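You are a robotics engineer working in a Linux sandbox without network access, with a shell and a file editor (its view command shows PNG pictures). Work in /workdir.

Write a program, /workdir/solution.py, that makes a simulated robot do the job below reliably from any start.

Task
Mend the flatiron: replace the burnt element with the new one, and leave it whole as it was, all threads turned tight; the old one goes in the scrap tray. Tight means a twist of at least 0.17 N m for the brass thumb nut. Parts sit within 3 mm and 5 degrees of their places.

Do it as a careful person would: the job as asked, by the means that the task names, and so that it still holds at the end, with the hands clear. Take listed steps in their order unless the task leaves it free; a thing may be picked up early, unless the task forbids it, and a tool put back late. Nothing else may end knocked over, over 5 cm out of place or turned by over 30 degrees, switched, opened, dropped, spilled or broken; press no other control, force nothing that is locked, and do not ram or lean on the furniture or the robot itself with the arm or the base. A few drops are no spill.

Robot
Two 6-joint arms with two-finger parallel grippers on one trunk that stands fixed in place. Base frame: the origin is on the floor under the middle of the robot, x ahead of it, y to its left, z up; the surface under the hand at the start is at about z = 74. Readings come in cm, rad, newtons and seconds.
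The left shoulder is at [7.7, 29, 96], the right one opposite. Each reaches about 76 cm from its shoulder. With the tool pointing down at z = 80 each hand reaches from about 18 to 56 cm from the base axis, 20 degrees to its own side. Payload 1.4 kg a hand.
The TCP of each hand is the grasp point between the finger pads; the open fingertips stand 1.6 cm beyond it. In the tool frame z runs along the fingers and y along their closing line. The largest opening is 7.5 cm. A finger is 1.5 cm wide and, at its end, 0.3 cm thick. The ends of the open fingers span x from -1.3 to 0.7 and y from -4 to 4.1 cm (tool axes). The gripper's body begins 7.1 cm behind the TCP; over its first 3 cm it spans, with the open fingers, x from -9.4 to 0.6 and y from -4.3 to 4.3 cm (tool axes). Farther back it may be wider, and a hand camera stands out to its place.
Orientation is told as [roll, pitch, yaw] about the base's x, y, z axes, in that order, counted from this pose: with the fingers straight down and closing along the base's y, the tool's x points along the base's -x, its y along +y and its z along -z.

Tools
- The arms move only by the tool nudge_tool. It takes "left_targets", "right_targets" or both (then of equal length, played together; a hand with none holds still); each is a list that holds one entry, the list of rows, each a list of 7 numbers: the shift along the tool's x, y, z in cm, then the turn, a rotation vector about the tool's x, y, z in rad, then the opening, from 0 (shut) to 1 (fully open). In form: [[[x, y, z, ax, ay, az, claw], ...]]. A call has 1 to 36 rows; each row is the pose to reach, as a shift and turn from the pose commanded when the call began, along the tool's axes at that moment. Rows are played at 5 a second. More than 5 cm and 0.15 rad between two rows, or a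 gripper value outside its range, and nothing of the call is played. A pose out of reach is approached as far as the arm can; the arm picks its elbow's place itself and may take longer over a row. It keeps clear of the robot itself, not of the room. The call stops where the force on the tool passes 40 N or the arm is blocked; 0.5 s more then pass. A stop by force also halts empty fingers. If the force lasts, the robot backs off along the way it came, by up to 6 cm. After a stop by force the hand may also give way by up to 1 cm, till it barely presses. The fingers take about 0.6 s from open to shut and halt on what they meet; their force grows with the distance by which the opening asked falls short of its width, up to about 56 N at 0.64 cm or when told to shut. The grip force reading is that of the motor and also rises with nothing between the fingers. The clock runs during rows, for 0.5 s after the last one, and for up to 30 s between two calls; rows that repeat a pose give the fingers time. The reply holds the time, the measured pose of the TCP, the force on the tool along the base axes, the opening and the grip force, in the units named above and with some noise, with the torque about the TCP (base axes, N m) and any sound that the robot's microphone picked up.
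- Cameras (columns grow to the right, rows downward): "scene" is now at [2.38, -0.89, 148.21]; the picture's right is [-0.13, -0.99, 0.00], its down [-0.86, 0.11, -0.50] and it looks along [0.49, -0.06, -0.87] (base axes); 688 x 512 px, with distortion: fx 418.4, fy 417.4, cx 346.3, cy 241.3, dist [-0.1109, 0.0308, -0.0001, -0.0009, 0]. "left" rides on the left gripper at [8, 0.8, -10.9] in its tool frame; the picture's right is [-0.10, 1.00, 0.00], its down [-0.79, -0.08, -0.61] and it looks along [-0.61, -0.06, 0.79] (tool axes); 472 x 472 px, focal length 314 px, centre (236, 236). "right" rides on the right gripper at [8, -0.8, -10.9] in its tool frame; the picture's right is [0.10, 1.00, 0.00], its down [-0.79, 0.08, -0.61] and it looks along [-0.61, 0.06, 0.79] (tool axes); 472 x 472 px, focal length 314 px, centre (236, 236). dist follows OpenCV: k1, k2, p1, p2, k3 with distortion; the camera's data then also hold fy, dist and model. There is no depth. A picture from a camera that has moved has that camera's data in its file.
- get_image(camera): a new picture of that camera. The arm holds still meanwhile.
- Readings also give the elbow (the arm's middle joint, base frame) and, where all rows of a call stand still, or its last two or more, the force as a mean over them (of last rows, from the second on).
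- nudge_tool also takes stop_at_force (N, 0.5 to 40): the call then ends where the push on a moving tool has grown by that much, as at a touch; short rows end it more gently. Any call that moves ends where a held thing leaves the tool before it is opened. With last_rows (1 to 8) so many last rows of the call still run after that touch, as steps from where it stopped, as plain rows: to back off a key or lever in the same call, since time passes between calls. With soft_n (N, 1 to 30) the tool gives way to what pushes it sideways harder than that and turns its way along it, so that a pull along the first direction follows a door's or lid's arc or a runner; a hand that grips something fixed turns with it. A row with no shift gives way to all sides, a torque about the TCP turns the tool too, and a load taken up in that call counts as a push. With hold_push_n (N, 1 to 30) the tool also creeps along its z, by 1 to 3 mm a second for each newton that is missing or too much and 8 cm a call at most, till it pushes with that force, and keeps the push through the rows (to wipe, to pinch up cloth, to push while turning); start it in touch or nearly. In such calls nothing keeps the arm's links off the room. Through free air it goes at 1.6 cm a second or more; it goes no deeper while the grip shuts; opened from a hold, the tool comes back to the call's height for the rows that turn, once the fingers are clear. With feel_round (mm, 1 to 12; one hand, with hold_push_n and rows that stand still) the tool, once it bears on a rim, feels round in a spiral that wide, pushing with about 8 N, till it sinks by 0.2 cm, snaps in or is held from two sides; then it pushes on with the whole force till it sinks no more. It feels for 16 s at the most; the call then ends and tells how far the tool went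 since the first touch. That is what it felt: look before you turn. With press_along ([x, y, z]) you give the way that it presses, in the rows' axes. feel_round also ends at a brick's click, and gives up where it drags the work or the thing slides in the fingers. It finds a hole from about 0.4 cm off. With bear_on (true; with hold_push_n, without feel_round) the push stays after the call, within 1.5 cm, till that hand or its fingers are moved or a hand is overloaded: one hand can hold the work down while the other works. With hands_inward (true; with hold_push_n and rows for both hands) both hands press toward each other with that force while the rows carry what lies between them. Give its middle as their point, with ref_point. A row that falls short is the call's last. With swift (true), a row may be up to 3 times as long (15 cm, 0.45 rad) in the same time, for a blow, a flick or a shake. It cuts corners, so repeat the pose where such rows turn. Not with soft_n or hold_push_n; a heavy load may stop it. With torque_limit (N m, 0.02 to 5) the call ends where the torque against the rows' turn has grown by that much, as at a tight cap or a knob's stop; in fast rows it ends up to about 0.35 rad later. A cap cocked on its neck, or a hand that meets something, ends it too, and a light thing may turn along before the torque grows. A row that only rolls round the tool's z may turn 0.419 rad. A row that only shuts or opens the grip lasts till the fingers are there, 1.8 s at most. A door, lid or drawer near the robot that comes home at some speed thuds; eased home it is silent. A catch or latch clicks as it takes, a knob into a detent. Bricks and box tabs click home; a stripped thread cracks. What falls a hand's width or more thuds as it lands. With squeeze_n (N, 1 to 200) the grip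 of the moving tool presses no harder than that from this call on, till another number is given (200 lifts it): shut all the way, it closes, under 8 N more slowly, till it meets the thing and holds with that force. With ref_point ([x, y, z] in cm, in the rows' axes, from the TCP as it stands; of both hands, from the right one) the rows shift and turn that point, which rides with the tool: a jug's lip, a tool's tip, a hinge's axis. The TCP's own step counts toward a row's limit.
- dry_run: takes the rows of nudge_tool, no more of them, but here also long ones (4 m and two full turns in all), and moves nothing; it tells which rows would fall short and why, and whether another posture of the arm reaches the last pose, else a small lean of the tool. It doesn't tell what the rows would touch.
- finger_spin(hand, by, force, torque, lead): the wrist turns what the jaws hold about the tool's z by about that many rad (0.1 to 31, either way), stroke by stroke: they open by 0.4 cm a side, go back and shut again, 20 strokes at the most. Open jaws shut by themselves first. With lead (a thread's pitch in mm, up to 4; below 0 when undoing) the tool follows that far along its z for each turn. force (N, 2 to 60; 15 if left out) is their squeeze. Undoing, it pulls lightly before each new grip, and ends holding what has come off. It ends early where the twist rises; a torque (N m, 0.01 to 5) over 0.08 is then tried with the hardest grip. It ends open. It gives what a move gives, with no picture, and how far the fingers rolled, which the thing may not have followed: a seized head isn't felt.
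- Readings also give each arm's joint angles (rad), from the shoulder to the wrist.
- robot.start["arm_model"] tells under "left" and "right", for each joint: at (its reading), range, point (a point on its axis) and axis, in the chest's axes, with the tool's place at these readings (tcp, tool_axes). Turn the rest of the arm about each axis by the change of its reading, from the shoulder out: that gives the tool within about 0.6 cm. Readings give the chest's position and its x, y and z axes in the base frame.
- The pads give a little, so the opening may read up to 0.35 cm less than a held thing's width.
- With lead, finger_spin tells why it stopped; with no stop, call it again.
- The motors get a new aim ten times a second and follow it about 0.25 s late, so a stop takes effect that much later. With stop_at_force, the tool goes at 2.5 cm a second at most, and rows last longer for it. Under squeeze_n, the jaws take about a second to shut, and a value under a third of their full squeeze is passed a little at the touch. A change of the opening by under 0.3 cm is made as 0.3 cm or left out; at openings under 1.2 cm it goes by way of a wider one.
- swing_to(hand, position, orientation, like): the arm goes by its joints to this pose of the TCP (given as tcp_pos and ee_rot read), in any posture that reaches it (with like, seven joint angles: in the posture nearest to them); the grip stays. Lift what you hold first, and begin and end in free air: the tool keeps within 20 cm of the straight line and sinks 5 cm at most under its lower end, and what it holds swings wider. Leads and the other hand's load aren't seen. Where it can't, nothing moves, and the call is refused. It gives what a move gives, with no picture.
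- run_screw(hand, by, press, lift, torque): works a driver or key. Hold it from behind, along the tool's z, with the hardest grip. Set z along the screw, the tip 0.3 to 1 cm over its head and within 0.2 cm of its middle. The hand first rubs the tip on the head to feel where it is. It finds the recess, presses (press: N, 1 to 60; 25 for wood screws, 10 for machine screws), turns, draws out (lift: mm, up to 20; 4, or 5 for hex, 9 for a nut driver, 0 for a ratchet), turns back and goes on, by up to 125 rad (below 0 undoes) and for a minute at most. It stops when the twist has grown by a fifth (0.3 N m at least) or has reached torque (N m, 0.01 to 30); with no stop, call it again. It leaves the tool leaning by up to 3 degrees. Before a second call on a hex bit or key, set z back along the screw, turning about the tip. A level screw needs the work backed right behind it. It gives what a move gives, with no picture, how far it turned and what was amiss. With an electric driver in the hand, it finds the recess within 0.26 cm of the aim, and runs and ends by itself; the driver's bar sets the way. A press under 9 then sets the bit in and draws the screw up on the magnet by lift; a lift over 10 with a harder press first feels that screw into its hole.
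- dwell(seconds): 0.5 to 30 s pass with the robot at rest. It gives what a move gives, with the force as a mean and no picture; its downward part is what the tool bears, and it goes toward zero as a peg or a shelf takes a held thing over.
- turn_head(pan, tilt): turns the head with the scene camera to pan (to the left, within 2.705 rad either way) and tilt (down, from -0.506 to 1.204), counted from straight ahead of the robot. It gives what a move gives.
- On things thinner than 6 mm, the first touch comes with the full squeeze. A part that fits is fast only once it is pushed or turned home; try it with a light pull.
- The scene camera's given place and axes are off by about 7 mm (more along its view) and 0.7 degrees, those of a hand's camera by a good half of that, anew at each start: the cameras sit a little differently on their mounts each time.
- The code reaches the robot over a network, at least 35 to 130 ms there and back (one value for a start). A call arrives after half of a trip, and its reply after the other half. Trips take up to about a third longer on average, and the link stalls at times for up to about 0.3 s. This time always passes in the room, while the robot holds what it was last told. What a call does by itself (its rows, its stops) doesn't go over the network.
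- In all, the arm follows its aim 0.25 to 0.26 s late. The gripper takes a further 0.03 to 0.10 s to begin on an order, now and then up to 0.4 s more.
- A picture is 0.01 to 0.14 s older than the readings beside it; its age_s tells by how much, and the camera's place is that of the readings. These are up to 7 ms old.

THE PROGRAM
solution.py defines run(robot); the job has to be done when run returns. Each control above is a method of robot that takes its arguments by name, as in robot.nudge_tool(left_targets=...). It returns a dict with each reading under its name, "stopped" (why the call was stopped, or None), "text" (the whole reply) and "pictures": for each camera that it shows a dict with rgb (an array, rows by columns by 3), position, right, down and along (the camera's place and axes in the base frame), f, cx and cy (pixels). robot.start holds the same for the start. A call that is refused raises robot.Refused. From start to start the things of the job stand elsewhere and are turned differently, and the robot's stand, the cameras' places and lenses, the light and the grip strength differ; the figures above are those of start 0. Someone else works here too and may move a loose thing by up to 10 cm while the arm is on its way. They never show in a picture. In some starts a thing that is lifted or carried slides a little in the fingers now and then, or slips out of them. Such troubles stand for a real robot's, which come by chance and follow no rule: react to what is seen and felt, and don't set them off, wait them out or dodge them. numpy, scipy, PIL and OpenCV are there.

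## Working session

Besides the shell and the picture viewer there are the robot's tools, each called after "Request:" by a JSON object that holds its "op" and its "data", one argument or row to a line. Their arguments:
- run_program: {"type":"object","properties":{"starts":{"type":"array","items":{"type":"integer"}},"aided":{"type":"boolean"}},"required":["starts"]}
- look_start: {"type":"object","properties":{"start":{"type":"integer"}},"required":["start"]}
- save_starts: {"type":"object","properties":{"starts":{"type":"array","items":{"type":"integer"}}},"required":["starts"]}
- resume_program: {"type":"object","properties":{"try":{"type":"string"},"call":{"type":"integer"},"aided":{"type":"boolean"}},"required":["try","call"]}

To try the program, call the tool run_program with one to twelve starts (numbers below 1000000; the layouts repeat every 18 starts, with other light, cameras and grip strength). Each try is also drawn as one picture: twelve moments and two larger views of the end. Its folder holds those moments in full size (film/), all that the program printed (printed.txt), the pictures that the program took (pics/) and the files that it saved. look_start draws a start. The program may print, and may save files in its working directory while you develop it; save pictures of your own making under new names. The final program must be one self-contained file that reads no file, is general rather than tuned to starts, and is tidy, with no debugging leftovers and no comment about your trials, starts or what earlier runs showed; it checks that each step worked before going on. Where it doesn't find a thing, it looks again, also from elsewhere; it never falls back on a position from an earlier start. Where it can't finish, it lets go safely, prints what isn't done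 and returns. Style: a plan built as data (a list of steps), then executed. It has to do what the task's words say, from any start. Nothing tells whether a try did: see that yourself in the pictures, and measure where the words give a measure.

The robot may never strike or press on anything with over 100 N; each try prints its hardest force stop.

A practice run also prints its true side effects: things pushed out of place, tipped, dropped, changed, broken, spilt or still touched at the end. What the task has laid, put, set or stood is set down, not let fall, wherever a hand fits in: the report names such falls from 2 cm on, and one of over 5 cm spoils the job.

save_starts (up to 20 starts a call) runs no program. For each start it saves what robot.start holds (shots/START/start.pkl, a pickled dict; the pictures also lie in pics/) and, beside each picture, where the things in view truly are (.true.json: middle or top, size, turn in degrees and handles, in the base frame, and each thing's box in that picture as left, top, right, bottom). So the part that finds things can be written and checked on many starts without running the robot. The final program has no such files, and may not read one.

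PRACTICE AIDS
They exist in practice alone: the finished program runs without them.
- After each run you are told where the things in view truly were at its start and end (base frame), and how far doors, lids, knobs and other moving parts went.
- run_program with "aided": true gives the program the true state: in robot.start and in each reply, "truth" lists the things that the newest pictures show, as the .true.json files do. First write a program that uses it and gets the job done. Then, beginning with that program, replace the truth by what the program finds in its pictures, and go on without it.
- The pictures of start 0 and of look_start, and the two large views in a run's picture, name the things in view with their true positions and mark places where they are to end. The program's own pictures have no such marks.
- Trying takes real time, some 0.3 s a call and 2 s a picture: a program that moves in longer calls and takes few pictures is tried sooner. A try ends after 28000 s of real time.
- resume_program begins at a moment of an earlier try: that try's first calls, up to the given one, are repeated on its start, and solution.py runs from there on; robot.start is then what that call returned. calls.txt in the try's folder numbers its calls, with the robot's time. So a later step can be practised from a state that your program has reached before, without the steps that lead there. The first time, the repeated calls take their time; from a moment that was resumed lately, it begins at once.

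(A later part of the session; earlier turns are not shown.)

```bash
cd /workdir; cat dev/lg.sh; grep -n "" runs/023_start91/log.txt | sed -n 1,200p | cut -c1-200 | grep -v "^[0-9]*:T " | head -80
```

```text
#!/bin/sh
# lg.sh run from to [width]
awk -v a=$2 -v b=$3 '$1>=a && $1<=b' /workdir/runs/$1/log.txt | sed -E 's/^ *([0-9]+) +[0-9.]+ +/\1 /; s/^([0-9]+ [rl]) [a-z_\/]*\/([a-z_]+\/[a-z_]+) /\1 \2 /; s/ +/ /g; s/\[ /[/g; s/ \]/]/g; s/ o[0-9]{4}_.*//' | cut -c1-${4:-190}
1:   0    0.0 STEP 0 clear the head's view 0
2:   2    3.0    r run/carry_out/clear_view/swing 8 [27.15 -41.95 100.00 y151.4 t[ 8.4 -4.5]] lag [0.15 0.05 0.  ][0.2 0.1 0.1] F [0.3, 0.3, 0.7] tw 0.01 g 7.5 0.0
3:   4    6.9    l run/carry_out/clear_view/swing 13 [27.28 41.75 100.07 y-151.6 t[8.3 4.6]] lag [ 0.28 -0.25  0.07][ 0.   0.2 -0.2] F [0.3, -0.5, 0.3] tw -0.02 g 7.5 0.1
4:   4    6.9 STEP 1 find the things 6
5:   5    6.9 SEE board True [39.74 -16.43 74.89 y-86.7 t[ 0. -0.]] d [ 39.74 -16.43  74.89][ -0.    0.  -86.7] score [0.58 0.5  0.5 ] share [0.68 0.53 0.54 0.3  0.68] view [1. 1. 1. 1. 1.] 0.2s o0005
6:   5    6.9       T iron repair board [39.5, -16.5, 74.8] -87.0 0 [74.0, 75.7]
7:   5    6.9 SEE soleplate True [35.22 -11.93 74.90 y-49.7 t[-0. -0.]] d [ 35.22 -11.93  74.9 ][  0.    0.  -49.7] score [0.45 0.38 0.33] share [0.83 0.83 0.84 0.23 0.83] view [1. 1. 1. 1. 1.] 6.3s o
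8:   5    6.9       T soleplate [35.2, -12.1, 80.9] -50.0 0 [74.9, 86.9]
9:   5    6.9 SEE tray True [46.91 13.18 74.90 y-86.8 t[0. 0.]] d [46.91 13.18 74.9 ][ -0.    0.  -86.8] score [0.9  0.84 0.74] share [0.97 0.89 0.98 0.21 0.97] view [1. 1. 1. 1. 1.] 0.9s o0005_see_tr
10:   5    6.9       T scrap tray [46.9, 12.9, 76.3] -87.0 0 [74.9, 77.7]
11:   5    6.9 SEE new element True [51.55 -46.28 75.70 y-86.5 t[-0.  0.]] d [ 51.55 -46.28  75.7 ][  0.   -0.  -86.5] score [0.53 0.52 0.52] share [0.87 0.38 0.52 0.25 0.87] view [1. 1. 1. 1. 1.] 1.7
12:   5    6.9       T new element [51.2, -46.2, 76.6] -87.0 0 [75.7, 77.6]
13:   5    6.9 STEP 2 calibrate the arms 19
14:   7   18.0    r un/carry_out/calibrate_arms/tour/swing 6 [33.16 -27.13 99.77 y152.5 t[ 8.6 18.7]] lag [-0.14 -0.27  0.03][-0.2 -0.1 -0.2] F [-0.8, -0.1, -0.2] tw 0.0 g 7.5 0.1
15:   8   18.8    r carry_out/calibrate_arms/tour/snapshot 1 [33.15 -27.08 99.78 y152.6 t[ 8.5 18.7]] lag [-0.15 -0.22  0.04][-0.2 -0.1 -0.1] F [-0.8, -0.5, -0.5] tw 0.01 g 7.5 0.0
16:  10   20.4    r un/carry_out/calibrate_arms/tour/swing 5 [44.24 -34.52 96.37 y154.6 t[10.4 23.9]] lag [-0.03  0.2   0.02][-0.1 -0.  -0. ] F [-1.4, -0.1, 0.5] tw -0.05 g 7.5 0.0
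17:  11   21.2    r carry_out/calibrate_arms/tour/snapshot 1 [44.24 -34.53 96.38 y154.6 t[10.4 23.9]] lag [-0.03  0.19  0.03][-0.1 -0.  -0. ] F [-1.1, 0.7, -0.1] tw -0.05 g 7.5 0.0
18:  13   23.2    r un/carry_out/calibrate_arms/tour/swing 7 [49.33 -16.48 94.77 y159.2 t[24.9 19.9]] lag [-0.08  0.01 -0.02][-0.1  0.5  0.3] F [0.6, -0.2, 0.0] tw 0.01 g 7.5 0.1
19:  14   24.0    r carry_out/calibrate_arms/tour/snapshot 1 [49.32 -16.46 94.76 y159.2 t[24.9 19.9]] lag [-0.09  0.03 -0.03][-0.1  0.5  0.3] F [0.1, 0.0, 0.0] tw 0.04 g 7.5 0.1
20:  16   25.9    r un/carry_out/calibrate_arms/tour/swing 6 [36.48 -23.65 97.55 y-172.1 t[26.4 31.3]] lag [ 0.25  0.22 -0.18][-0.1  0.1 -0.2] F [1.8, -0.6, -0.3] tw 0.01 g 7.5 0.1
21:  17   26.6    r carry_out/calibrate_arms/tour/snapshot 1 [36.48 -23.67 97.61 y-172.2 t[26.5 31.3]] lag [ 0.25  0.2  -0.11][-0.1  0.  -0.3] F [0.4, 0.5, 1.0] tw -0.02 g 7.5 0.0
22:  19   28.9    r un/carry_out/calibrate_arms/tour/swing 8 [35.24 -16.68 98.15 y-121.2 t[33.   9.6]] lag [-0.13 -0.1  -0.27][ 0.   0.8 -0.2] F [0.6, -0.1, -0.6] tw 0.0 g 7.5 0.0
23:  20   29.7    r carry_out/calibrate_arms/tour/snapshot 1 [35.23 -16.66 98.15 y-121.2 t[33.   9.7]] lag [-0.15 -0.08 -0.27][ 0.1  0.8 -0.1] F [-0.1, 0.3, 0.3] tw 0.01 g 7.5 0.1
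24:  22   31.7    r un/carry_out/calibrate_arms/tour/swing 7 [34.58 -15.58 106.48 y-95.6 t[23.9  0.3]] lag [-0.04 -0.08 -0.1 ][ 0.2  0.1 -0.2] F [0.0, -0.6, -1.1] tw 0.0 g 7.5 0.1
25:  23   32.5    r carry_out/calibrate_arms/tour/snapshot 1 [34.57 -15.58 106.47 y-95.6 t[23.9  0.3]] lag [-0.05 -0.08 -0.11][ 0.2  0.1 -0.2] F [-1.0, -0.6, -1.2] tw 0.01 g 7.5 0.1
26:  25   34.5    r un/carry_out/calibrate_arms/tour/swing 6 [48.88 -21.58 101.94 y-110.2 t[12.8  7.1]] lag [-0.05 -0.05  0.18][-0.2 -0.4 -0.1] F [-2.1, -0.3, -2.0] tw -0.04 g 7.5 0.0
27:  26   35.3    r carry_out/calibrate_arms/tour/snapshot 1 [48.90 -21.57 101.97 y-110.2 t[12.8  7.1]] lag [-0.03 -0.05  0.21][-0.2 -0.4 -0.1] F [-0.2, 0.5, -0.6] tw -0.04 g 7.5 0.1
28:  28   37.0    r un/carry_out/calibrate_arms/tour/swing 5 [43.48 -29.31 95.90 y-86.6 t[13.9  5.8]] lag [ 0.07  0.14 -0.17][-0.1  0.2 -0. ] F [2.7, 1.2, -0.2] tw 0.02 g 7.5 0.0
29:  29   37.7    r carry_out/calibrate_arms/tour/snapshot 1 [43.36 -29.35 95.74 y-86.6 t[13.7  5.8]] lag [-0.05  0.1  -0.34][-0.1  0.3 -0. ] F [-0.4, 0.4, 0.2] tw 0.01 g 7.5 0.0
30:  31   39.8    r un/carry_out/calibrate_arms/tour/swing 7 [48.93 -43.84 95.03 y-83.1 t[26.8 32.2]] lag [-0.07  0.17  0.12][-0.5  0.2  0. ] F [-1.0, 1.0, -0.6] tw -0.02 g 7.5 0.0
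31:  32   40.6    r carry_out/calibrate_arms/tour/snapshot 1 [48.93 -43.84 95.05 y-83.1 t[26.8 32.2]] lag [-0.07  0.17  0.14][-0.5  0.2  0. ] F [-0.1, 0.9, 0.2] tw -0.03 g 7.5 0.1
32:  34   45.8    r un/carry_out/calibrate_arms/tour/swing 23 [44.20 -11.24 97.72 y115.5 t[9.5 5.4]] lag [-0.01 -0.19 -0.23][0.2 0.2 0.2] F [1.4, 0.2, 1.1] tw 0.05 g 7.5 0.0
33:  35   46.6    r carry_out/calibrate_arms/tour/snapshot 1 [44.20 -11.23 97.71 y115.5 t[9.5 5.4]] lag [-0.01 -0.18 -0.24][0.2 0.2 0.2] F [0.5, -0.1, 0.6] tw 0.01 g 7.5 0.1
34:  37   48.2    r un/carry_out/calibrate_arms/tour/swing 5 [33.63 -13.90 103.40 y117.2 t[21.5  5.4]] lag [ 0.17 -0.02  0.06][-0.1  0.3 -0. ] F [0.7, 0.1, 0.9] tw 0.01 g 7.5 0.1
35:  38   49.0    r carry_out/calibrate_arms/tour/snapshot 1 [33.62 -13.87 103.40 y117.3 t[21.5  5.5]] lag [0.16 0.01 0.06][-0.   0.3  0. ] F [1.0, 0.2, 0.1] tw -0.03 g 7.5 0.1
36:  40   51.1    r un/carry_out/calibrate_arms/tour/swing 7 [35.68 5.71 99.57 y124.9 t[30.4 -8.9]] lag [ 0.13 -0.16  0.16][0.1 0.2 0.1] F [-0.5, -2.1, -0.8] tw 0.0 g 7.5 0.1
37:  41   51.9    r carry_out/calibrate_arms/tour/snapshot 1 [35.64 5.74 99.59 y124.9 t[30.4 -8.9]] lag [ 0.09 -0.13  0.18][0.1 0.2 0.1] F [0.2, -1.3, -0.7] tw 0.02 g 7.5 0.1
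38:  43   55.5    r un/carry_out/calibrate_arms/tour/swing 15 [27.14 -41.95 100.01 y151.2 t[ 8.3 -4.9]] lag [0.14 0.05 0.01][-0.2  0.2 -0.2] F [-1.1, 0.2, 0.0] tw -0.05 g 7.5 0.2
39:  44   58.7    l un/carry_out/calibrate_arms/tour/swing 13 [42.29 9.94 96.78 y136.9 t[ 11.7 -34.1]] lag [ 0.03  0.34 -0.15][0.2 0.3 0.8] F [-1.3, -0.3, 0.0] tw -0.01 g 7.5 0.0
40:  45   59.5    l carry_out/calibrate_arms/tour/snapshot 1 [42.28 9.95 96.80 y136.9 t[ 11.7 -34.1]] lag [ 0.02  0.34 -0.13][0.2 0.3 0.8] F [0.5, 0.5, -0.1] tw 0.0 g 7.5 0.1
41:  47   61.8    l un/carry_out/calibrate_arms/tour/swing 8 [37.15 8.81 95.88 y77.7 t[ 16.3 -36.8]] lag [ 0.06  0.13 -0.04][-0.1  0.7  0.4] F [0.9, -0.3, 0.5] tw 0.0 g 7.5 0.1
42:  48   62.5    l carry_out/calibrate_arms/tour/snapshot 1 [37.15 8.81 95.87 y77.7 t[ 16.3 -36.8]] lag [ 0.06  0.13 -0.05][-0.1  0.7  0.4] F [1.4, 0.4, -0.4] tw 0.03 g 7.5 0.0
43:  50   64.5    l un/carry_out/calibrate_arms/tour/swing 6 [37.01 8.60 104.45 y55.8 t[ 17.3 -22.8]] lag [-0.05  0.05 -0.07][-0.3  0.1  0.3] F [-1.3, 0.5, -1.5] tw 0.01 g 7.5 0.1
44:  51   65.2    l carry_out/calibrate_arms/tour/snapshot 1 [37.01 8.60 104.48 y55.8 t[ 17.3 -22.8]] lag [-0.05  0.05 -0.04][-0.2  0.1  0.3] F [-0.1, 0.2, -0.1] tw 0.02 g 7.5 0.0
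45:  53   66.8    l un/carry_out/calibrate_arms/tour/swing 4 [45.78 7.71 99.37 y37.4 t[  5.5 -26.5]] lag [-0.16 -0.33  0.23][ 0.1 -0.4 -0.1] F [-3.4, 0.7, -1.2] tw 0.0 g 7.5 0.1
46:  54   67.6    l carry_out/calibrate_arms/tour/snapshot 1 [45.85 7.75 99.37 y37.5 t[  5.6 -26.6]] lag [-0.09 -0.29  0.23][-0.1 -0.4  0.1] F [-1.4, -1.1, -0.9] tw -0.01 g 7.5 0.0
47:  56   69.2    l un/carry_out/calibrate_arms/tour/swing 5 [44.48 -1.85 95.29 y43.6 t[21.5 -9.3]] lag [0.06 0.32 0.16][ 0.2  0.4 -0.2] F [-0.9, 2.3, -0.9] tw 0.0 g 7.5 0.1
48:  57   70.0    l carry_out/calibrate_arms/tour/snapshot 1 [44.44 -1.95 95.35 y43.6 t[21.5 -9.5]] lag [0.02 0.22 0.22][ 0.   0.4 -0.2] F [-0.1, 0.1, -0.1] tw 0.02 g 7.5 0.1
49:  59   72.3    l un/carry_out/calibrate_arms/tour/swing 8 [50.43 1.22 105.76 y74.8 t[ 22.5 -23.6]] lag [-0.12 -0.    0.4 ][ 0.  -0.7 -0.3] F [-0.4, 0.0, -0.8] tw 0.01 g 7.5 0.0
50:  60   73.0    l carry_out/calibrate_arms/tour/snapshot 1 [50.45 1.23 105.74 y74.8 t[ 22.5 -23.6]] lag [-0.1   0.01  0.38][ 0.  -0.7 -0.3] F [-1.2, 0.2, -1.1] tw 0.02 g 7.5 0.1
51:  62   74.7    l un/carry_out/calibrate_arms/tour/swing 5 [52.07 11.70 101.74 y63.3 t[  2.9 -38.2]] lag [-0.11  0.02  0.22][-0.1 -0.6  0. ] F [-0.3, 0.0, 1.3] tw 0.02 g 7.5 0.1
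52:  63   75.5    l carry_out/calibrate_arms/tour/snapshot 1 [52.07 11.70 101.75 y63.3 t[  2.9 -38.2]] lag [-0.11  0.02  0.23][-0.1 -0.6  0.1] F [-0.7, 0.5, -0.1] tw 0.01 g 7.5 0.1
53:  65   78.7    l un/carry_out/calibrate_arms/tour/swing 13 [32.77 3.13 105.83 y144.9 t[33.4 -9. ]] lag [ 0.03  0.15 -0.12][0.3 0.3 0.2] F [1.0, -1.4, 0.5] tw -0.02 g 7.5 0.0
54:  66   79.5    l carry_out/calibrate_arms/tour/snapshot 1 [32.77 3.09 105.85 y144.8 t[33.4 -9.1]] lag [ 0.03  0.11 -0.1 ][0.2 0.3 0.1] F [0.2, -0.8, 0.3] tw 0.0 g 7.5 0.0
55:  68   81.4    l un/carry_out/calibrate_arms/tour/swing 6 [33.31 -0.76 99.05 y178.7 t[ 30.3 -24.9]] lag [-0.15 -0.11 -0.03][ 0.8 -0.2 -0.3] F [1.2, -0.9, -0.1] tw -0.01 g 7.5 0.0
56:  69   82.1    l carry_out/calibrate_arms/tour/snapshot 1 [33.32 -0.75 99.04 y178.7 t[ 30.3 -24.9]] lag [-0.14 -0.1  -0.04][ 0.8 -0.2 -0.3] F [-0.2, -0.7, 0.3] tw 0.01 g 7.5 0.1
57:  71   83.8    l un/carry_out/calibrate_arms/tour/swing 5 [42.14 -9.56 96.48 y-166.0 t[ 30.5 -18.9]] lag [-0.03 -0.02  0.38][-0.6 -0.6 -0.2] F [-1.6, 1.9, -1.0] tw -0.01 g 7.5 0.2
58:  72   84.6    l carry_out/calibrate_arms/tour/snapshot 1 [42.13 -9.56 96.50 y-166.0 t[ 30.5 -19. ]] lag [-0.04 -0.02  0.4 ][-0.6 -0.6 -0.3] F [-0.9, 1.5, -1.1] tw -0.05 g 7.5 0.0
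59:  74   86.8    l un/carry_out/calibrate_arms/tour/swing 7 [40.23 -4.78 101.76 y-152.1 t[  5.7 -26.6]] lag [-0.18 -0.1  -0.  ][-0.1 -0.5 -0.3] F [-2.7, 0.3, -1.5] tw 0.02 g 7.5 0.0
60:  75   87.6    l carry_out/calibrate_arms/tour/snapshot 1 [40.25 -4.74 101.88 y-152.0 t[  5.7 -26.5]] lag [-0.16 -0.06  0.12][ 0.  -0.4 -0.2] F [-1.2, 0.6, 0.2] tw -0.04 g 7.5 0.2
61:  77   90.0    l un/carry_out/calibrate_arms/tour/swing 7 [35.38 -9.08 101.94 y-164.6 t[25.6 -4.9]] lag [0.22 0.09 0.12][-0.4  0.3  0.2] F [1.6, -2.1, 0.7] tw 0.03 g 7.5 0.2
62:  78   90.7    l carry_out/calibrate_arms/tour/snapshot 1 [35.38 -9.08 101.91 y-164.6 t[25.6 -4.8]] lag [0.21 0.09 0.09][-0.3  0.4  0.2] F [0.7, -0.9, -0.2] tw -0.01 g 7.5 0.2
63:  80   94.6    l un/carry_out/calibrate_arms/tour/swing 16 [27.00 42.02 100.03 y-151.7 t[8.1 4.5]] lag [0.   0.02 0.03][-0.1  0.5 -0.3] F [1.1, 1.0, 1.4] tw 0.0 g 7.5 0.1
64:  80   94.6 STEP 3 measure the things 168
65:  81  111.9    r gs/locate/from_near/views/travel/swing 17 [29.51 -10.72 92.53 y-97.9 t[ 1.2 -8.7]] lag [-0.18 -0.07 -0.03][ 0.1  0.3 -0.8] F [0.1, -0.7, 0.3] tw -0.01 g 7.5 0.1
66:  82  112.6    r things/locate/from_near/views/snapshot 1 [29.52 -10.71 92.54 y-97.9 t[ 1.2 -8.6]] lag [-0.17 -0.06 -0.02][ 0.3  0.2 -0.7] F [0.0, 0.0, -0.2] tw 0.0 g 7.5 0.0
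67:  84  114.9    r gs/locate/from_near/views/travel/swing 8 [37.06 -11.88 93.92 y-50.5 t[ 1.3 -6.2]] lag [-0.16 -0.02  0.04][ 0.1 -0.2 -0.2] F [-0.5, -0.6, -0.2] tw -0.02 g 7.5 0.0
68:  85  115.7    r things/locate/from_near/views/snapshot 1 [37.06 -11.88 93.92 y-50.5 t[ 1.3 -6.2]] lag [-0.16 -0.02  0.04][ 0.1 -0.2 -0.2] F [-0.8, -1.1, 0.0] tw 0.04 g 7.5 0.2
69:  86  115.7 SEE soleplate True [34.37 -11.75 74.26 y-49.4 t[0.8 0.2]] d [-0.86  0.18 -0.64][-0.2  0.9  0.3] score [0.6  0.5  0.42] share [0.89 0.89 0.35 0.4  0.8 ] view [1.   1.   0.99 0.99 1.  ] 0
70:  86  115.7       T soleplate [35.2, -12.1, 80.9] -50.0 0 [74.9, 86.9]
71:  87  121.9    r _things/overview/withdraw/travel/swing 23 [26.99 -41.74 99.81 y151.9 t[ 8.2 -4. ]] lag [-0.01  0.26 -0.19][0.5 0.4 0.6] F [0.1, -0.9, 0.6] tw 0.01 g 7.5 0.1
72:  88  121.9 SEE board True [38.89 -15.82 74.90 y-86.4 t[-0.  0.]] d [-0.85  0.61 -0.  ][-0.  -0.   0.3] score [0.59 0.49 0.46] share [0.71 0.38 0.75 0.72 0.71] view [1. 1. 1. 1. 1.] 0.1s o0088_see_
73:  88  121.9       T iron repair board [39.5, -16.5, 74.8] -87.0 0 [74.0, 75.7]
74:  88  121.9 SEE soleplate True [34.36 -11.47 74.90 y-49.4 t[-0. -0.]] d [-0.01  0.29  0.64][ 0.2 -0.9 -0. ] score [0.47 0.37 0.35] share [0.83 0.83 0.82 0.82 0.82] view [1. 1. 1. 1. 1.] 0.5s o0088_
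75:  88  121.9       T soleplate [35.2, -12.1, 80.9] -50.0 0 [74.9, 86.9]
76:  88  121.9 SEE tray True [46.09 13.80 74.90 y-86.7 t[-0. -0.]] d [-0.81  0.62  0.01][ 0. -0.  0.] score [0.92 0.84 0.74] share [0.98 0.89 0.74 0.98 0.98] view [1. 1. 1. 1. 1.] 0.1s o0088_see_tray
77:  88  121.9       T scrap tray [46.9, 12.9, 76.3] -87.0 0 [74.9, 77.7]
78:  88  121.9 SEE new element True [50.90 -45.74 75.70 y-86.4 t[-0.  0.]] d [-0.64  0.54  0.  ][ 0.  -0.   0.1] score [0.53 0.43 0.42] share [0.88 0.8  0.67 0.88 0.88] view [1. 1. 1. 1. 1.] 0.1s o008
79:  88  121.9       T new element [51.2, -46.2, 76.6] -87.0 0 [75.7, 77.6]
80:  89  125.2    r gs/locate/from_near/views/travel/swing 9 [50.99 -42.70 83.65 y-176.3 t[10.7 -8.7]] lag [-0.04 -0.07  0.12][ 0.4 -0.3 -0.3] F [-1.5, 1.2, 0.9] tw 0.02 g 7.5 0.0
```

```bash
cd /workdir; cat dev/src/70_handling.py dev/src/80_plan.py
```

```text
# ---------------------------------------------------------------------------------- handling

def over(bench, name, tool):
    """A tool pose raised till the fingers are clear of the thing that a part belongs to."""
    root = bench.root(name)
    top = bench.places[root][2, 3] + BULK[root][-1].top
    return raised(tool, max(top + 3.6 - tool[2, 3], 4.5))


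def look_down_on(bench, arm, name, tool):
    """See where a loose thing is from just above a tool pose, which is given in the thing's frame."""
    expected = bench.places[name]
    travel(bench, arm, over(bench, name, expected @ tool))
    if not glance(bench, arm, name):
        locate(bench, arm, name)
        if apart(bench.places[name], expected) > 2:
            raise Trouble(f"the {name} has been moved")
        travel(bench, arm, over(bench, name, bench.places[name] @ tool))


def reach_for(bench, arm, name, hold):
    """Set the open fingers round a part, after a last look."""
    root, arm.opening = bench.root(name), hold.opening
    look_down_on(bench, arm, root, inverse(bench.places[root]) @ bench.pose_of(name) @ hold.tool)
    tool = bench.pose_of(name) @ hold.tool
    arm.glide(over(bench, name, tool), 0.35)
    arm.glide(tool)


def grip(bench, arm, name, hold, squeeze):
    arm.set_fingers(0, squeeze)
    if abs(arm.gap - hold.width) > 0.4:
        arm.set_fingers(hold.opening)
        bench.lost = arm, name
        raise Trouble(f"the fingers missed the {name}")


def lift(bench, arm, name, hold):
    """Raise a gripped part off the board or off the studs."""
    bench.detach(name)
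    on_iron = bench.on_iron(name, bench.places[name])
    rise, arm.origin = (ENTRY[name] + 2.2, None) if on_iron else (3., bench.places[name])
    arm.held, arm.hold, arm.grasp = name, hold, inverse(arm.pose) @ bench.places[name]
    arm.grasp = flat(y=-point(arm.grasp, *hold.spot)[1]) @ arm.grasp
    goal, weight = raised(arm.pose, rise), sum(WEIGHT[member] for member in [name, *bench.riders(name)])
    arm.follow([raised(arm.pose, 0.3)] * int(1 + weight / 2), load=weight)
    arm.glide(goal, 0.6)


def take(bench, arm, name, hold):
    reach_for(bench, arm, name, hold)
    grip(bench, arm, name, hold, 200 if name == "soleplate" else 45)
    lift(bench, arm, name, hold)
    return check_grasp(bench, arm)


def lower(arm, place, axis, slack):
    """Bring the held thing down along an axis till it stands, within `slack` of the height of a place."""
    def height():
        return axis @ point(arm.pose @ arm.grasp - place, *arm.hold.spot)

    stalls = 0
    while height() > -slack - 0.5 and stalls < 8:
        before = height()
        drop = 0.7 if stalls else np.clip(before - 0.2, 0.7, 1.6)
        arm.steer(pose((before - drop) * axis) @ place @ inverse(arm.grasp), pace=0.6)
        if before - height() > 0.3 * drop and arm.pressure < 0.95:
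            stalls = 0
        elif height() < slack:
            return
        else:
            stalls += 1
            arm.jiggle(0.3 + 0.06 * stalls, stalls)
    raise Trouble(f"the {arm.held} doesn't come to rest in its place")


def let_go(bench, arm):
    """Open the fingers without dragging the thing, and rise clear of it."""
    name = arm.held
    arm.follow([arm.pose] * int(1 + arm.load / 2), load=0.)
    if name not in bench.carrier:
        bench.places[name] = arm.pose @ arm.grasp
    arm.held = None
    arm.set_fingers(arm.hold.opening)
    arm.glide(over(bench, name, arm.pose), 0.6)


def set_down(bench, arm, place):
    travel(bench, arm, raised(place @ inverse(arm.grasp), 2.2))
    check_grasp(bench, arm)
    lower(arm, place, vec(0, 0, 1), 1.2)
    let_go(bench, arm)


def move(bench, name, place):
    """Bring a loose thing to a place with one grip, and see that it is there."""
    ends = np.array([bench.places[name], place])
    ease = grip_eases(bench, name, ends).min(1)
    arm, hold = grips(bench, name)[np.argmax(ease + bench.random.normal(0, 0.05, len(ease)))]
    if hold_ease(bench, arm, name, hold, ends).min() < -1.5:
        raise Trouble(f"no hand can move the {name}")
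    take(bench, arm, name, hold)
    set_down(bench, arm, place)
    if name in NUTS or not glance(bench, arm, name):
        locate(bench, arm, name)
    if apart(bench.places[name], place) > 1.5 or not upright(inverse(place) @ bench.places[name]):
        raise Trouble(f"the {name} isn't as it was put")


def carry(bench, name, goal, lie=np.eye(4)):
    """Bring a loose thing to a goal; if no grip serves both ends, it stops at a free spot in this `lie`."""
    if name in ROUND and upright(bench.places[name]):
        alike = bench.places[name] @ flat(yaw=np.arange(24) * np.pi / 12)
        bench.places[name] = alike[move_eases(bench, name, [goal], alike).argmax()]
    direct = move_eases(bench, name, [bench.places[name]], goal[None]).max()
    if direct < 0.3:
        stops = free_spots(bench, name) @ lie
        ease = move_eases(bench, name, [bench.places[name], goal], stops)
        if ease.min(0).max() > direct + 0.1:
            move(bench, name, stops[np.argmax(ease.min(0) + 0.05 * ease.max(0) - 0.005 * apart(stops, goal))])
    move(bench, name, goal)


def lay_aside(bench, name):
    """Bring a loose part to its spot. A nut that has tumbled is first turned upright, from one lie to the next."""
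    while name in NUTS and not upright(bench.places[name]):
        now = np.abs(tilt_of(NUT_LIES) - tilt_of(bench.places[name])).argmin()
        spots = free_spots(bench, name)
        ease = np.min([grip_eases(bench, name, spots @ lie) for lie in NUT_LIES[[now, now - 1]]], axis=0).max(0)
        spot = spots[np.argmax(ease - 0.02 * apart(spots, bench.spots[name]))]
        carry(bench, name, spot @ NUT_LIES[now - 1], NUT_LIES[now])
    carry(bench, name, spot_for(bench, name))


def depth_on_studs(bench, arm):
    """How far the held part has gone down past the tips of the studs or the shaft."""
    part = inverse(bench.places["soleplate"] @ SEATS[arm.held]) @ arm.pose @ arm.grasp
    return ENTRY[arm.held] - max(point(part, x)[2] for x in ([0] if arm.held in ROUND else STUDS))


def sight_shaft(seat, picture):
    """The knob's seat as the tip of the shaft shows it, for the thermostat has play."""
    tip = [Prism(disc(0, 0, 0.3), ENTRY["knob"], ENTRY["knob"])]
    trials = [fit(tip, seat, [picture], [0.3, 0.3, 1e-3, 1e-4, 1e-4, 1e-4], (2, 2, 1.5, 1.5), seat @ flat(x, y))
              for x, y in itertools.product((0, -0.12, 0.12), repeat=2)]
    shifts = [point(inverse(seat) @ T) for T, share, in_view in trials if share * in_view > 0.7]
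    return seat @ pose(np.median(shifts, axis=0)) if shifts else seat


def hover_over_seat(bench, arm):
    """Bring the held part over its seat, and give that. A narrow part leaves the camera a view of the iron."""
    name = arm.held
    height = ENTRY[name] + 1.5 * arm.hold.width if name in ROUND else STUD_TOP + 2.5 - SEATS[name][2, 3]
    travel(bench, arm, bench.places["soleplate"] @ raised(SEATS[name], height) @ inverse(arm.grasp))
    picture = check_grasp(bench, arm)
    for prism in SHAPES[name]:
        picture.blank(apply(picture.tool @ arm.grasp, prism.corners()))
    if name in NARROW and not recognise(bench, "soleplate", [picture], 1.5, 0.12):
        bench.lost = arm, "soleplate"
        raise Trouble("the iron isn't where it was")
    seat = bench.places["soleplate"] @ SEATS[name]
    return sight_shaft(seat, picture) if name == "knob" else seat


def touch_tips(arm, seat, height):
    """Bring the held part down on the tips from a height above them; gives the aim for the way back."""
    target = seat @ flat(z=ENTRY[arm.held]) @ inverse(arm.grasp)
    arm.glide(raised(target, height), 0.09)
    hover = raised(arm.aim, 0.4)
    arm.steer(raised(target, -0.9), pace=0.35)
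    return hover


def feel_tip(bench, arm, seat):
    """Rest a held nut on the stud beside its bore. That tells how deep the nut lies in the fingers."""
    hover = touch_tips(arm, pose(0.48 * arm.pose[:3, 1]) @ seat, 0.7)
    arm.grasp = flat(z=-depth_on_studs(bench, arm)) @ arm.grasp
    arm.follow(line(arm.aim, hover, 1.))
    check_grasp(bench, arm)


def dab(bench, arm, seat):
    """Try to start the held part over a seat; tells where it came down and whether it went on."""
    hover = touch_tips(arm, seat, 0.4)
    check_grasp(bench, arm)
    landing = arm.pose @ arm.grasp
    if depth_on_studs(bench, arm) < 0.45:
        arm.jiggle(0.3, bench.random.uniform(0, np.pi), 2)
        check_grasp(bench, arm)
    if depth_on_studs(bench, arm) > 0.45:
        return arm.pose @ arm.grasp, True
    arm.follow(line(arm.aim, hover, 1.))
    check_grasp(bench, arm)
    return landing, False


def catch_chance(misses):
    return 0.85 * np.exp(-(np.linalg.norm(misses, axis=-1) / 0.15) ** 4)


def thread_on(bench, name):
    """Fetch a part and dab it on the tips, each time where it is likeliest to go on; gives its seat as felt."""
    arm, hold, place = bench.right, HOLDS[name][0], bench.places[name]
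    if not upright(place) or hold_ease(bench, arm, name, hold, place) < -0.1:
        lay_aside(bench, name)
    if name not in NARROW:
        look_down_on(bench, arm, "soleplate", SEATS[name] @ hold.tool)
    take(bench, arm, name, hold)
    offsets = np.array(list(itertools.product(np.linspace(-0.4, 0.4, 21), repeat=2)))
    odds, drift = np.exp(-(offsets ** 2).sum(1) / 0.02), np.zeros(2)
    for _ in range(4 if name in NARROW else 2):
        seat, odds = hover_over_seat(bench, arm), np.sqrt(odds)
        if name in NUTS:
            feel_tip(bench, arm, seat)
        for _ in range(5):
            best = offsets[np.argmax(catch_chance(offsets[:, None] - offsets) @ odds)]
            landing, went_on = dab(bench, arm, seat @ flat(*best - drift))
            landed = point(inverse(seat) @ landing)[:2]
            if went_on:
                return seat @ flat(*landed)
            odds *= 1 - catch_chance(offsets - landed)
            drift += 0.5 * (landed - best)
    raise Trouble(f"the {name} doesn't go on")


# -------------------------------------------------------------------------------------- nuts

SWEEP, TIGHT, WRIST_SPRING = 1.7, 0.33, 7.2


def nut_hold(bench, name, turn):
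    """The hold on a nut with the wrist turned so far from its middle."""
    nut = bench.pose_of(name)
    heading = np.arctan2(*(nut[:3, 3] - bench.right.base[:3, 3])[1::-1])
    return NUT_HOLDS[0]._replace(yaw=heading + turn - yaw_of(nut))


def wrist_turn(bench, name):
    return wrap(yaw_of(bench.right.aim) - yaw_of(bench.pose_of(name) @ nut_hold(bench, name, 0).tool))


def turn_wrist(bench, name, end):
    start = wrist_turn(bench, name)
    first, *aims = (bench.pose_of(name) @ nut_hold(bench, name, turn).tool
                    for turn in np.linspace(start, end, int(abs(end - start) / 0.35) + 2))
    bench.right.follow(line(bench.right.aim, first, 2.)[:-1] + aims, swift=True)


def turns_out(bench, name):
    return (bench.seats[name] - SEATS[name])[2, 3] / PITCH


def stroke(bench, name, end, squeeze):
    """Grip a nut and turn it as far as the wrist goes."""
    grip(bench, bench.right, name, NUT_HOLDS[0], squeeze)
    turns = turns_out(bench, name) + 0.99 * (end - wrist_turn(bench, name)) / (2 * np.pi)
    bench.seats[name] = raised(SEATS[name], np.clip(PITCH * turns, 0, THREAD))
    turn_wrist(bench, name, end)


def wind_back(bench, name, end):
    """Let a nut go, turn the wrist back, and see whether the iron has shifted."""
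    arm = bench.right
    arm.set_fingers(NUT_HOLDS[0].opening)
    turn_wrist(bench, name, end)
    place, share, _ = fit(bench.shape("soleplate"), bench.places["soleplate"], [arm.photograph()],
                          [0.1, 0.1, 1e-3, 1e-4, 1e-4, 0.02], (12, 8, 6, 4, 3, 2))
    if share > 0.5:
        bench.places["soleplate"] = place


def comes_away(arm):
    """Try a gripped nut with a light pull."""
    start = arm.pose
    for _ in range(2):
        arm.follow(line(arm.aim, raised(arm.aim, 0.7), 0.4))
        if arm.pressure < -0.9:
            break
    return arm.pose[2, 3] - start[2, 3] > 0.7


def unscrew(bench, name):
    arm = bench.right
    reach_for(bench, arm, name, nut_hold(bench, name, -SWEEP))
    for _ in range(20):
        stroke(bench, name, SWEEP, 25)
        if turns_out(bench, name) > THREAD / PITCH - 0.01 and comes_away(arm):
            bench.seats[name] = inverse(bench.places["soleplate"]) @ arm.pose @ inverse(NUT_HOLDS[0].tool)
            return lift(bench, arm, name, NUT_HOLDS[0])
        wind_back(bench, name, -SWEEP)
    raise Trouble(f"the {name} doesn't come off")


def turn_tight(bench, name):
    """Bear on a nut, so that the iron stays, and turn it in small steps; tells whether it got tight."""
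    arm = bench.right
    grip(bench, arm, name, NUT_HOLDS[0], 200)
    arm.follow(line(arm.aim, raised(arm.pose, -1.3), 0.7))
    twists = [0., 0.]
    while np.mean(twists[-2:]) < TIGHT and wrist_turn(bench, name) > -SWEEP:
        step = np.clip(0.5 * (TIGHT + 0.03 - max(twists[-2:])), 0.03, 0.13)
        arm.follow([stepped(arm.aim, vec(0, 0, 0, 0, 0, -step))])
        twists.append((arm.twist + WRIST_SPRING * step_between(arm.aim, arm.pose)[5]) / 2)
    arm.follow(line(arm.aim, arm.pose, 0.7))
    return np.mean(twists[-2:]) >= TIGHT


# ------------------------------------------------------------------------------------- steps

def iron_off(bench, place):
    """How far the iron's heel or tip is from a place."""
    ends = flat([-8, 8])
    return apart(bench.places["soleplate"] @ ends, place @ ends).max()


def bring_iron(bench):
    if iron_off(bench, bench.spots["soleplate"]) > 1:
        carry(bench, "soleplate", bench.spots["soleplate"])
        locate(bench, bench.right, "soleplate")


def take_off(bench, name):
    arm = bench.right
    if bench.root(name) == "plate" != name:
        return
    if not bench.on_iron(name, bench.pose_of(name)):
        return lay_aside(bench, name)
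    if name in NUTS:
        unscrew(bench, name)
    else:
        picture = take(bench, arm, name, HOLDS[name][0])
        if name == "plate" and element_clings(arm, picture):
            bench.attach("burnt element", "plate", UNDER_PLATE)
    set_down(bench, arm, raised(spot_for(bench, name), 0.3 * len(bench.riders(name))))


def pry_apart(bench):
    """The burnt element may be baked onto the plate: spread the fingers between them."""
    arm = bench.right
    if bench.carrier.get("burnt element") != "plate":
        return
    if hold_ease(bench, arm, "plate", WEDGE, bench.places["plate"]) < -0.1:
        lay_aside(bench, "plate")
    reach_for(bench, arm, "plate", WEDGE)
    for gap in np.linspace(4, WEDGE.width, 5):
        arm.set_fingers(gap)
    parted = arm.gap > WEDGE.width - 0.5
    arm.set_fingers(WEDGE.width - 1)
    arm.glide(over(bench, "plate", arm.pose), 0.6)
    if not parted:
        raise Trouble("the burnt element doesn't come off the plate")
    bench.detach("burnt element")
    for name, shift in PRIED.items():
        bench.places[name] = bench.places[name] @ shift


def put_on(bench, name):
    arm = bench.right
    if name in bench.carrier:
        return
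    if bench.on_iron(name, bench.places[name]):
        take_off(bench, name)
    seat = thread_on(bench, name)
    lower(arm, seat, seat[:3, 2], 0.35)
    bench.attach(name, "soleplate", SEATS[name])
    let_go(bench, arm)
    pictures = [arm.snapshot()]
    if not (recognise(bench, "soleplate", pictures, 1.5, 0.12) and sits(bench, name, pictures)):
        bench.detach(name)
        bench.lost = arm, name
        raise Trouble(f"the {name} doesn't sit right")


def screw_on(bench, name):
    arm = bench.right
    if name in bench.carrier:
        reach_for(bench, arm, name, nut_hold(bench, name, SWEEP))
    else:
        thread_on(bench, name)
        bench.attach(name, "soleplate", raised(SEATS[name], THREAD))
        arm.held, arm.load = None, 0.
    while turns_out(bench, name) > 0.2:
        to_go = 2 * np.pi * (turns_out(bench, name) - 0.12)
        stroke(bench, name, max(wrist_turn(bench, name) - to_go, -SWEEP), 12)
        wind_back(bench, name, SWEEP)
    for _ in range(6):
        if turn_tight(bench, name):
            arm.set_fingers(NUT_HOLDS[0].opening)
            return arm.glide(over(bench, name, arm.pose), 0.6)
        wind_back(bench, name, SWEEP)
    raise Trouble(f"the {name} doesn't get tight")


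def scrap(bench):
    def beds():
        return level(bench.places["tray"], bench.places["tray"][2, 3]) @ flat(yaw=[0, np.pi]) @ flat(0.2, z=TRAY_FLOOR)

    here, *ends = grip_eases(bench, "burnt element", np.array([bench.places["burnt element"], *beds()])).T
    merit = ends + 0.5 * np.minimum(ends, here).clip(0)
    bed, best = np.unravel_index(merit.argmax(), merit.shape)
    arm = grips(bench, "burnt element")[best][0]
    locate(bench, arm, "tray")
    if apart(bench.places["burnt element"], bench.places["tray"]) > 2:
        carry(bench, "burnt element", beds()[bed])
        locate(bench, arm, "tray")
    if apart(bench.places["burnt element"], bench.places["tray"]) > 2:
        raise Trouble("the burnt element isn't in the tray")


def return_iron(bench):
    if iron_off(bench, bench.home) > 2.5:
        carry(bench, "soleplate", bench.home)


def inspect(bench):
    pictures = views(bench, bench.right, "soleplate", 2, 1.5)
    if not recognise(bench, "soleplate", pictures, 4, 0.2, UNSURE):
        bench.lost = bench.right, "soleplate"
        raise Trouble("the iron isn't where it was")
    for name in ("cover", "knob", "handle", "front nut", "rear nut"):
        if not sits(bench, name, pictures):
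            raise Trouble(f"the {name} doesn't sit right")


# -------------------------------------------------------------------------------------- plan

PLAN = [
    ("clear the head's view", clear_view),
    ("find the things", find_things),
    ("calibrate the arms", calibrate_arms),
    ("measure the things", measure_things),
    ("share out the board", arrange),
    ("bring the iron within reach", bring_iron),
    ("undo the front nut", take_off, "front nut"),
    ("undo the rear nut", take_off, "rear nut"),
    ("take off the handle", take_off, "handle"),
    ("take off the knob", take_off, "knob"),
    ("take off the cover", take_off, "cover"),
    ("take off the plate", take_off, "plate"),
    ("take off the burnt element", take_off, "burnt element"),
    ("put on the new element", put_on, "new element"),
    ("free the plate", pry_apart),
    ("put on the plate", put_on, "plate"),
    ("put on the cover", put_on, "cover"),
    ("put on the knob", put_on, "knob"),
    ("put on the handle", put_on, "handle"),
    ("tighten the front nut", screw_on, "front nut"),
    ("tighten the rear nut", screw_on, "rear nut"),
    ("scrap the burnt element", scrap),
    ("put the iron back", return_iron),
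    ("inspect the iron", inspect),
    ("draw the hands back", withdraw),
]
ATTEMPTS = 8


def free_hand(bench, arm):
    """Put back whatever a hand still holds; what has slipped out of it is noted as lost."""
    name = arm.held
    if name:
        arm.follow([arm.aim] * 2)
    if name and abs(arm.gap - arm.hold.width) < 0.5:
        if bench.on_iron(name, arm.pose @ arm.grasp):
            arm.glide(raised(arm.pose, max(depth_on_studs(bench, arm) + 2.2, 0)), 0.6)
        place, arm.origin = arm.origin, None
        set_down(bench, arm, spot_for(bench, name) if place is None else place)
    elif name:
        bench.places[name], bench.lost = level(arm.pose @ arm.grasp, FLOOR), (arm, name)
        arm.held, arm.load = None, 0.
    if arm.opening == 0:
        arm.set_fingers(arm.gap + 1.3)


def recover(bench):
    """After a mishap, free the hands, draw them back and find what is lost."""
    for arm in bench.arms:
        free_hand(bench, arm)
    withdraw(bench)
    for arm in bench.arms:
        arm.reset_aim()
    if bench.lost:
        find_lost(bench, *bench.lost)
        bench.lost = None


def give_up(bench):
    for arm in bench.arms:
        free_hand(bench, arm)
    withdraw(bench)


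def carry_out(bench, title, action, *arguments):
    for attempt in range(ATTEMPTS):
        try:
            if attempt and action is not give_up:
                recover(bench)
            action(bench, *arguments)
            return True
        except (Trouble, bench.robot.Refused) as trouble:
            print(f"Couldn't {title}: {trouble}.")
    return False


def run(robot):
    bench = Bench(robot)
    for number, step in enumerate(PLAN):
        if not carry_out(bench, *step):
            carry_out(bench, "let go safely", give_up)
            print("Not done: " + "; ".join(title for title, *_ in PLAN[number:]) + ".")
            return
    print("The iron is mended.")
```

```bash
cd /workdir; grep -n "TROUBLE" runs/023_start91/log.txt | head -3 | cut -c1-150; n=$(grep "TROUBLE" runs/023_start91/log.txt | head -1 | awk '{print $1}'); sh dev/lg.sh 023_start91 $((n-14)) $((n+4)) 200
```

```text
228: 191  272.6 TROUBLE the right arm was stopped: stopped in row 2 (right hand): the held thing left the tool; the commanded pose is now the measured
292: 231  320.1 TROUBLE the front nut is not to be seen
352: 269  368.3 TROUBLE the front nut is not to be seen
177 r stroke/turn_wrist 10 [28.77 -32.30 88.27 y-87.6 t[0. 0.4]] lag [0.08 -0.16 -0.07][-0.1 -0. -1.1] F [2.1, -0.9, -0.2] tw -0.02 g 2.39 22.0
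178 r wind_back/set_fingers 1 [28.79 -32.28 88.27 y-87.3 t[0. 0.3]] lag [0.1 -0.14 -0.07][-0.1 -0. -0.8] F [0.5, 0.0, 0.5] tw 0.0 g 3.81 0.0
179 r wind_back/turn_wrist 10 [28.79 -32.10 88.33 y79.7 t[-0.1 0.6]] lag [0.1 0.04 -0.][0.2 0.1 1.] F [1.1, 0.0, -0.7] tw 0.02 g 3.81 0.0
180 WIND front nut 5.36 [29.41 -28.45 75.08 y-100.7 t[0. -0.5]] [0.86 0.62]
180 T soleplate [30.1, -28.8, 80.9] -101.0 0 [74.9, 86.9]
180 T brass thumb nut [31.2, -23.3, 86.3] -101.0 0 [85.5, 87.1]
180 T brass thumb nut [29.4, -32.5, 86.8] 36.0 0 [86.0, 87.6]
181 r grip/set_fingers 1 [28.81 -32.11 88.35 y78.9 t[0. 0.6]] lag [0.12 0.03 0.01][0.1 -0.1 0.2] F [0.3, -0.1, 0.6] tw 0.0 g 2.36 21.8
182 r stroke/turn_wrist 10 [28.77 -32.42 88.39 y-87.4 t[0.1 0.5]] lag [0.04 -0.23 -0.][-0. -0.1 -0.8] F [1.1, 0.1, -0.6] tw -0.11 g 2.36 22.2
183 r wind_back/set_fingers 1 [28.78 -32.37 88.39 y-87.1 t[0.1 0.3]] lag [0.05 -0.18 -0.][-0.1 -0.1 -0.5] F [0.5, -0.2, 0.5] tw -0.01 g 3.78 0.1
184 r wind_back/turn_wrist 10 [28.84 -32.27 88.35 y79.1 t[0.2 0.5]] lag [0.1 -0.07 -0.04][0. -0.2 0.6] F [1.9, 0.2, 1.0] tw 0.03 g 3.78 0.0
185 WIND front nut 5.89 [29.42 -28.44 75.08 y-100.6 t[0. -0.5]] [0.87 0.61]
185 T soleplate [30.1, -28.8, 80.9] -101.0 0 [74.9, 86.9]
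185 T brass thumb nut [31.2, -23.3, 86.3] -101.0 0 [85.5, 87.1]
185 T brass thumb nut [29.4, -32.5, 86.9] -131.0 0 [86.1, 87.7]
186 r grip/set_fingers 1 [28.80 -32.28 88.32 y78.7 t[0.1 0.5]] lag [0.07 -0.08 -0.07][0. -0.1 0.1] F [0.2, 0.1, 0.7] tw 0.02 g 2.39 21.9
187 r stroke/turn_wrist 10 [28.77 -32.27 88.35 y-87.1 t[0.2 0.6]] lag [0.03 -0.08 -0.05][0.1 -0.2 -0.5] F [0.7, -0.7, 1.0] tw -0.03 g 2.42 21.9
188 r unscrew/comes_away 2 [28.69 -32.27 88.81 y-86.8 t[0.1 0.6]] lag [-0.05 -0.08 -0.29][0.1 -0.1 -0.2] F [-1.0, -0.1, -0.5] tw 0.02 g 2.42 21.8
189 r unscrew/comes_away 2 [28.46 -32.31 89.43 y-86.8 t[-0.4 0.4]] lag [-0.28 -0.12 -0.37][-0. 0.4 -0.2] F [1.2, -0.7, -0.7] tw -0.01 g 2.42 21.9
190 r unscrew/lift 1 [28.33 -32.29 89.49 y-86.7 t[-0.7 0.5]] lag [-0.13 0.02 -0.24][0.1 0.3 0.2] F [1.4, 0.6, -0.2] tw -0.02 g 2.39 22.2
191 TEXT ['heard: thud', 'stopped in row 2 (right hand): the held thing left the tool; the commanded pose is now the measured one']
191 TROUBLE the right arm was stopped: stopped in row 2 (right hand): the held thing left the tool; the commanded pose is now the measured one
191 r glide/steer 2 [28.48 -32.30 91.39 y-86.7 t[-0.4 0.5]] lag [0. 0. 0.][0. 0. 0.] F [0.9, 0.1, 0.1] tw -0.02 g 0.9 0.0
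191 RECOVER
191 T soleplate [30.1, -28.8, 80.9] -101.0 0 [74.9, 86.9]
191 T new element [51.2, -46.2, 76.6] -87.0 0 [75.7, 77.6]
191 T chrome cover [30.1, -28.8, 78.0] -101.0 0 [75.7, 80.3]
191 T red heat knob [30.3, -27.9, 80.9] -101.0 0 [80.3, 81.6]
191 T black iron handle [30.3, -27.7, 82.9] -101.0 0 [80.3, 85.5]
191 T brass thumb nut [31.2, -23.3, 86.3] -101.0 0 [85.5, 87.1]
191 T brass thumb nut [5.3, -34.3, 36.9] 117.0 83 [35.1, 38.7]
191 T scrap None -87.0 None None
191 T iron repair board [39.5, -16.5, 74.8] -87.0 0 [74.0, 75.7]
191 T scrap tray [46.9, 12.9, 76.3] -87.0 0 [74.9, 77.7]
192 TEXT ['heard: thud, thud, thud']
192 r recover/free_hand 2 [28.49 -32.30 91.39 y-86.7 t[-0.4 0.5]] lag [0.01 0. -0.][0. -0. 0.] F [-1.1, 1.0, 0.6] tw 0.01 g 0.0 43.9
193 r free_hand/set_fingers 1 [28.49 -32.30 91.39 y-86.7 t[-0.4 0.5]] lag [0.01 0. -0.][0. -0. 0.] F [-0.2, 0.6, -0.1] tw -0.01 g 1.3 0.1
194 r travel/swing 18 [27.09 -41.88 99.69 y152.1 t[8.4 -4.3]] lag [0.09 0.12 -0.31][0.3 0.2 0.8] F [0.0, 0.2, -1.0] tw 0.02 g 1.3 0.2
```

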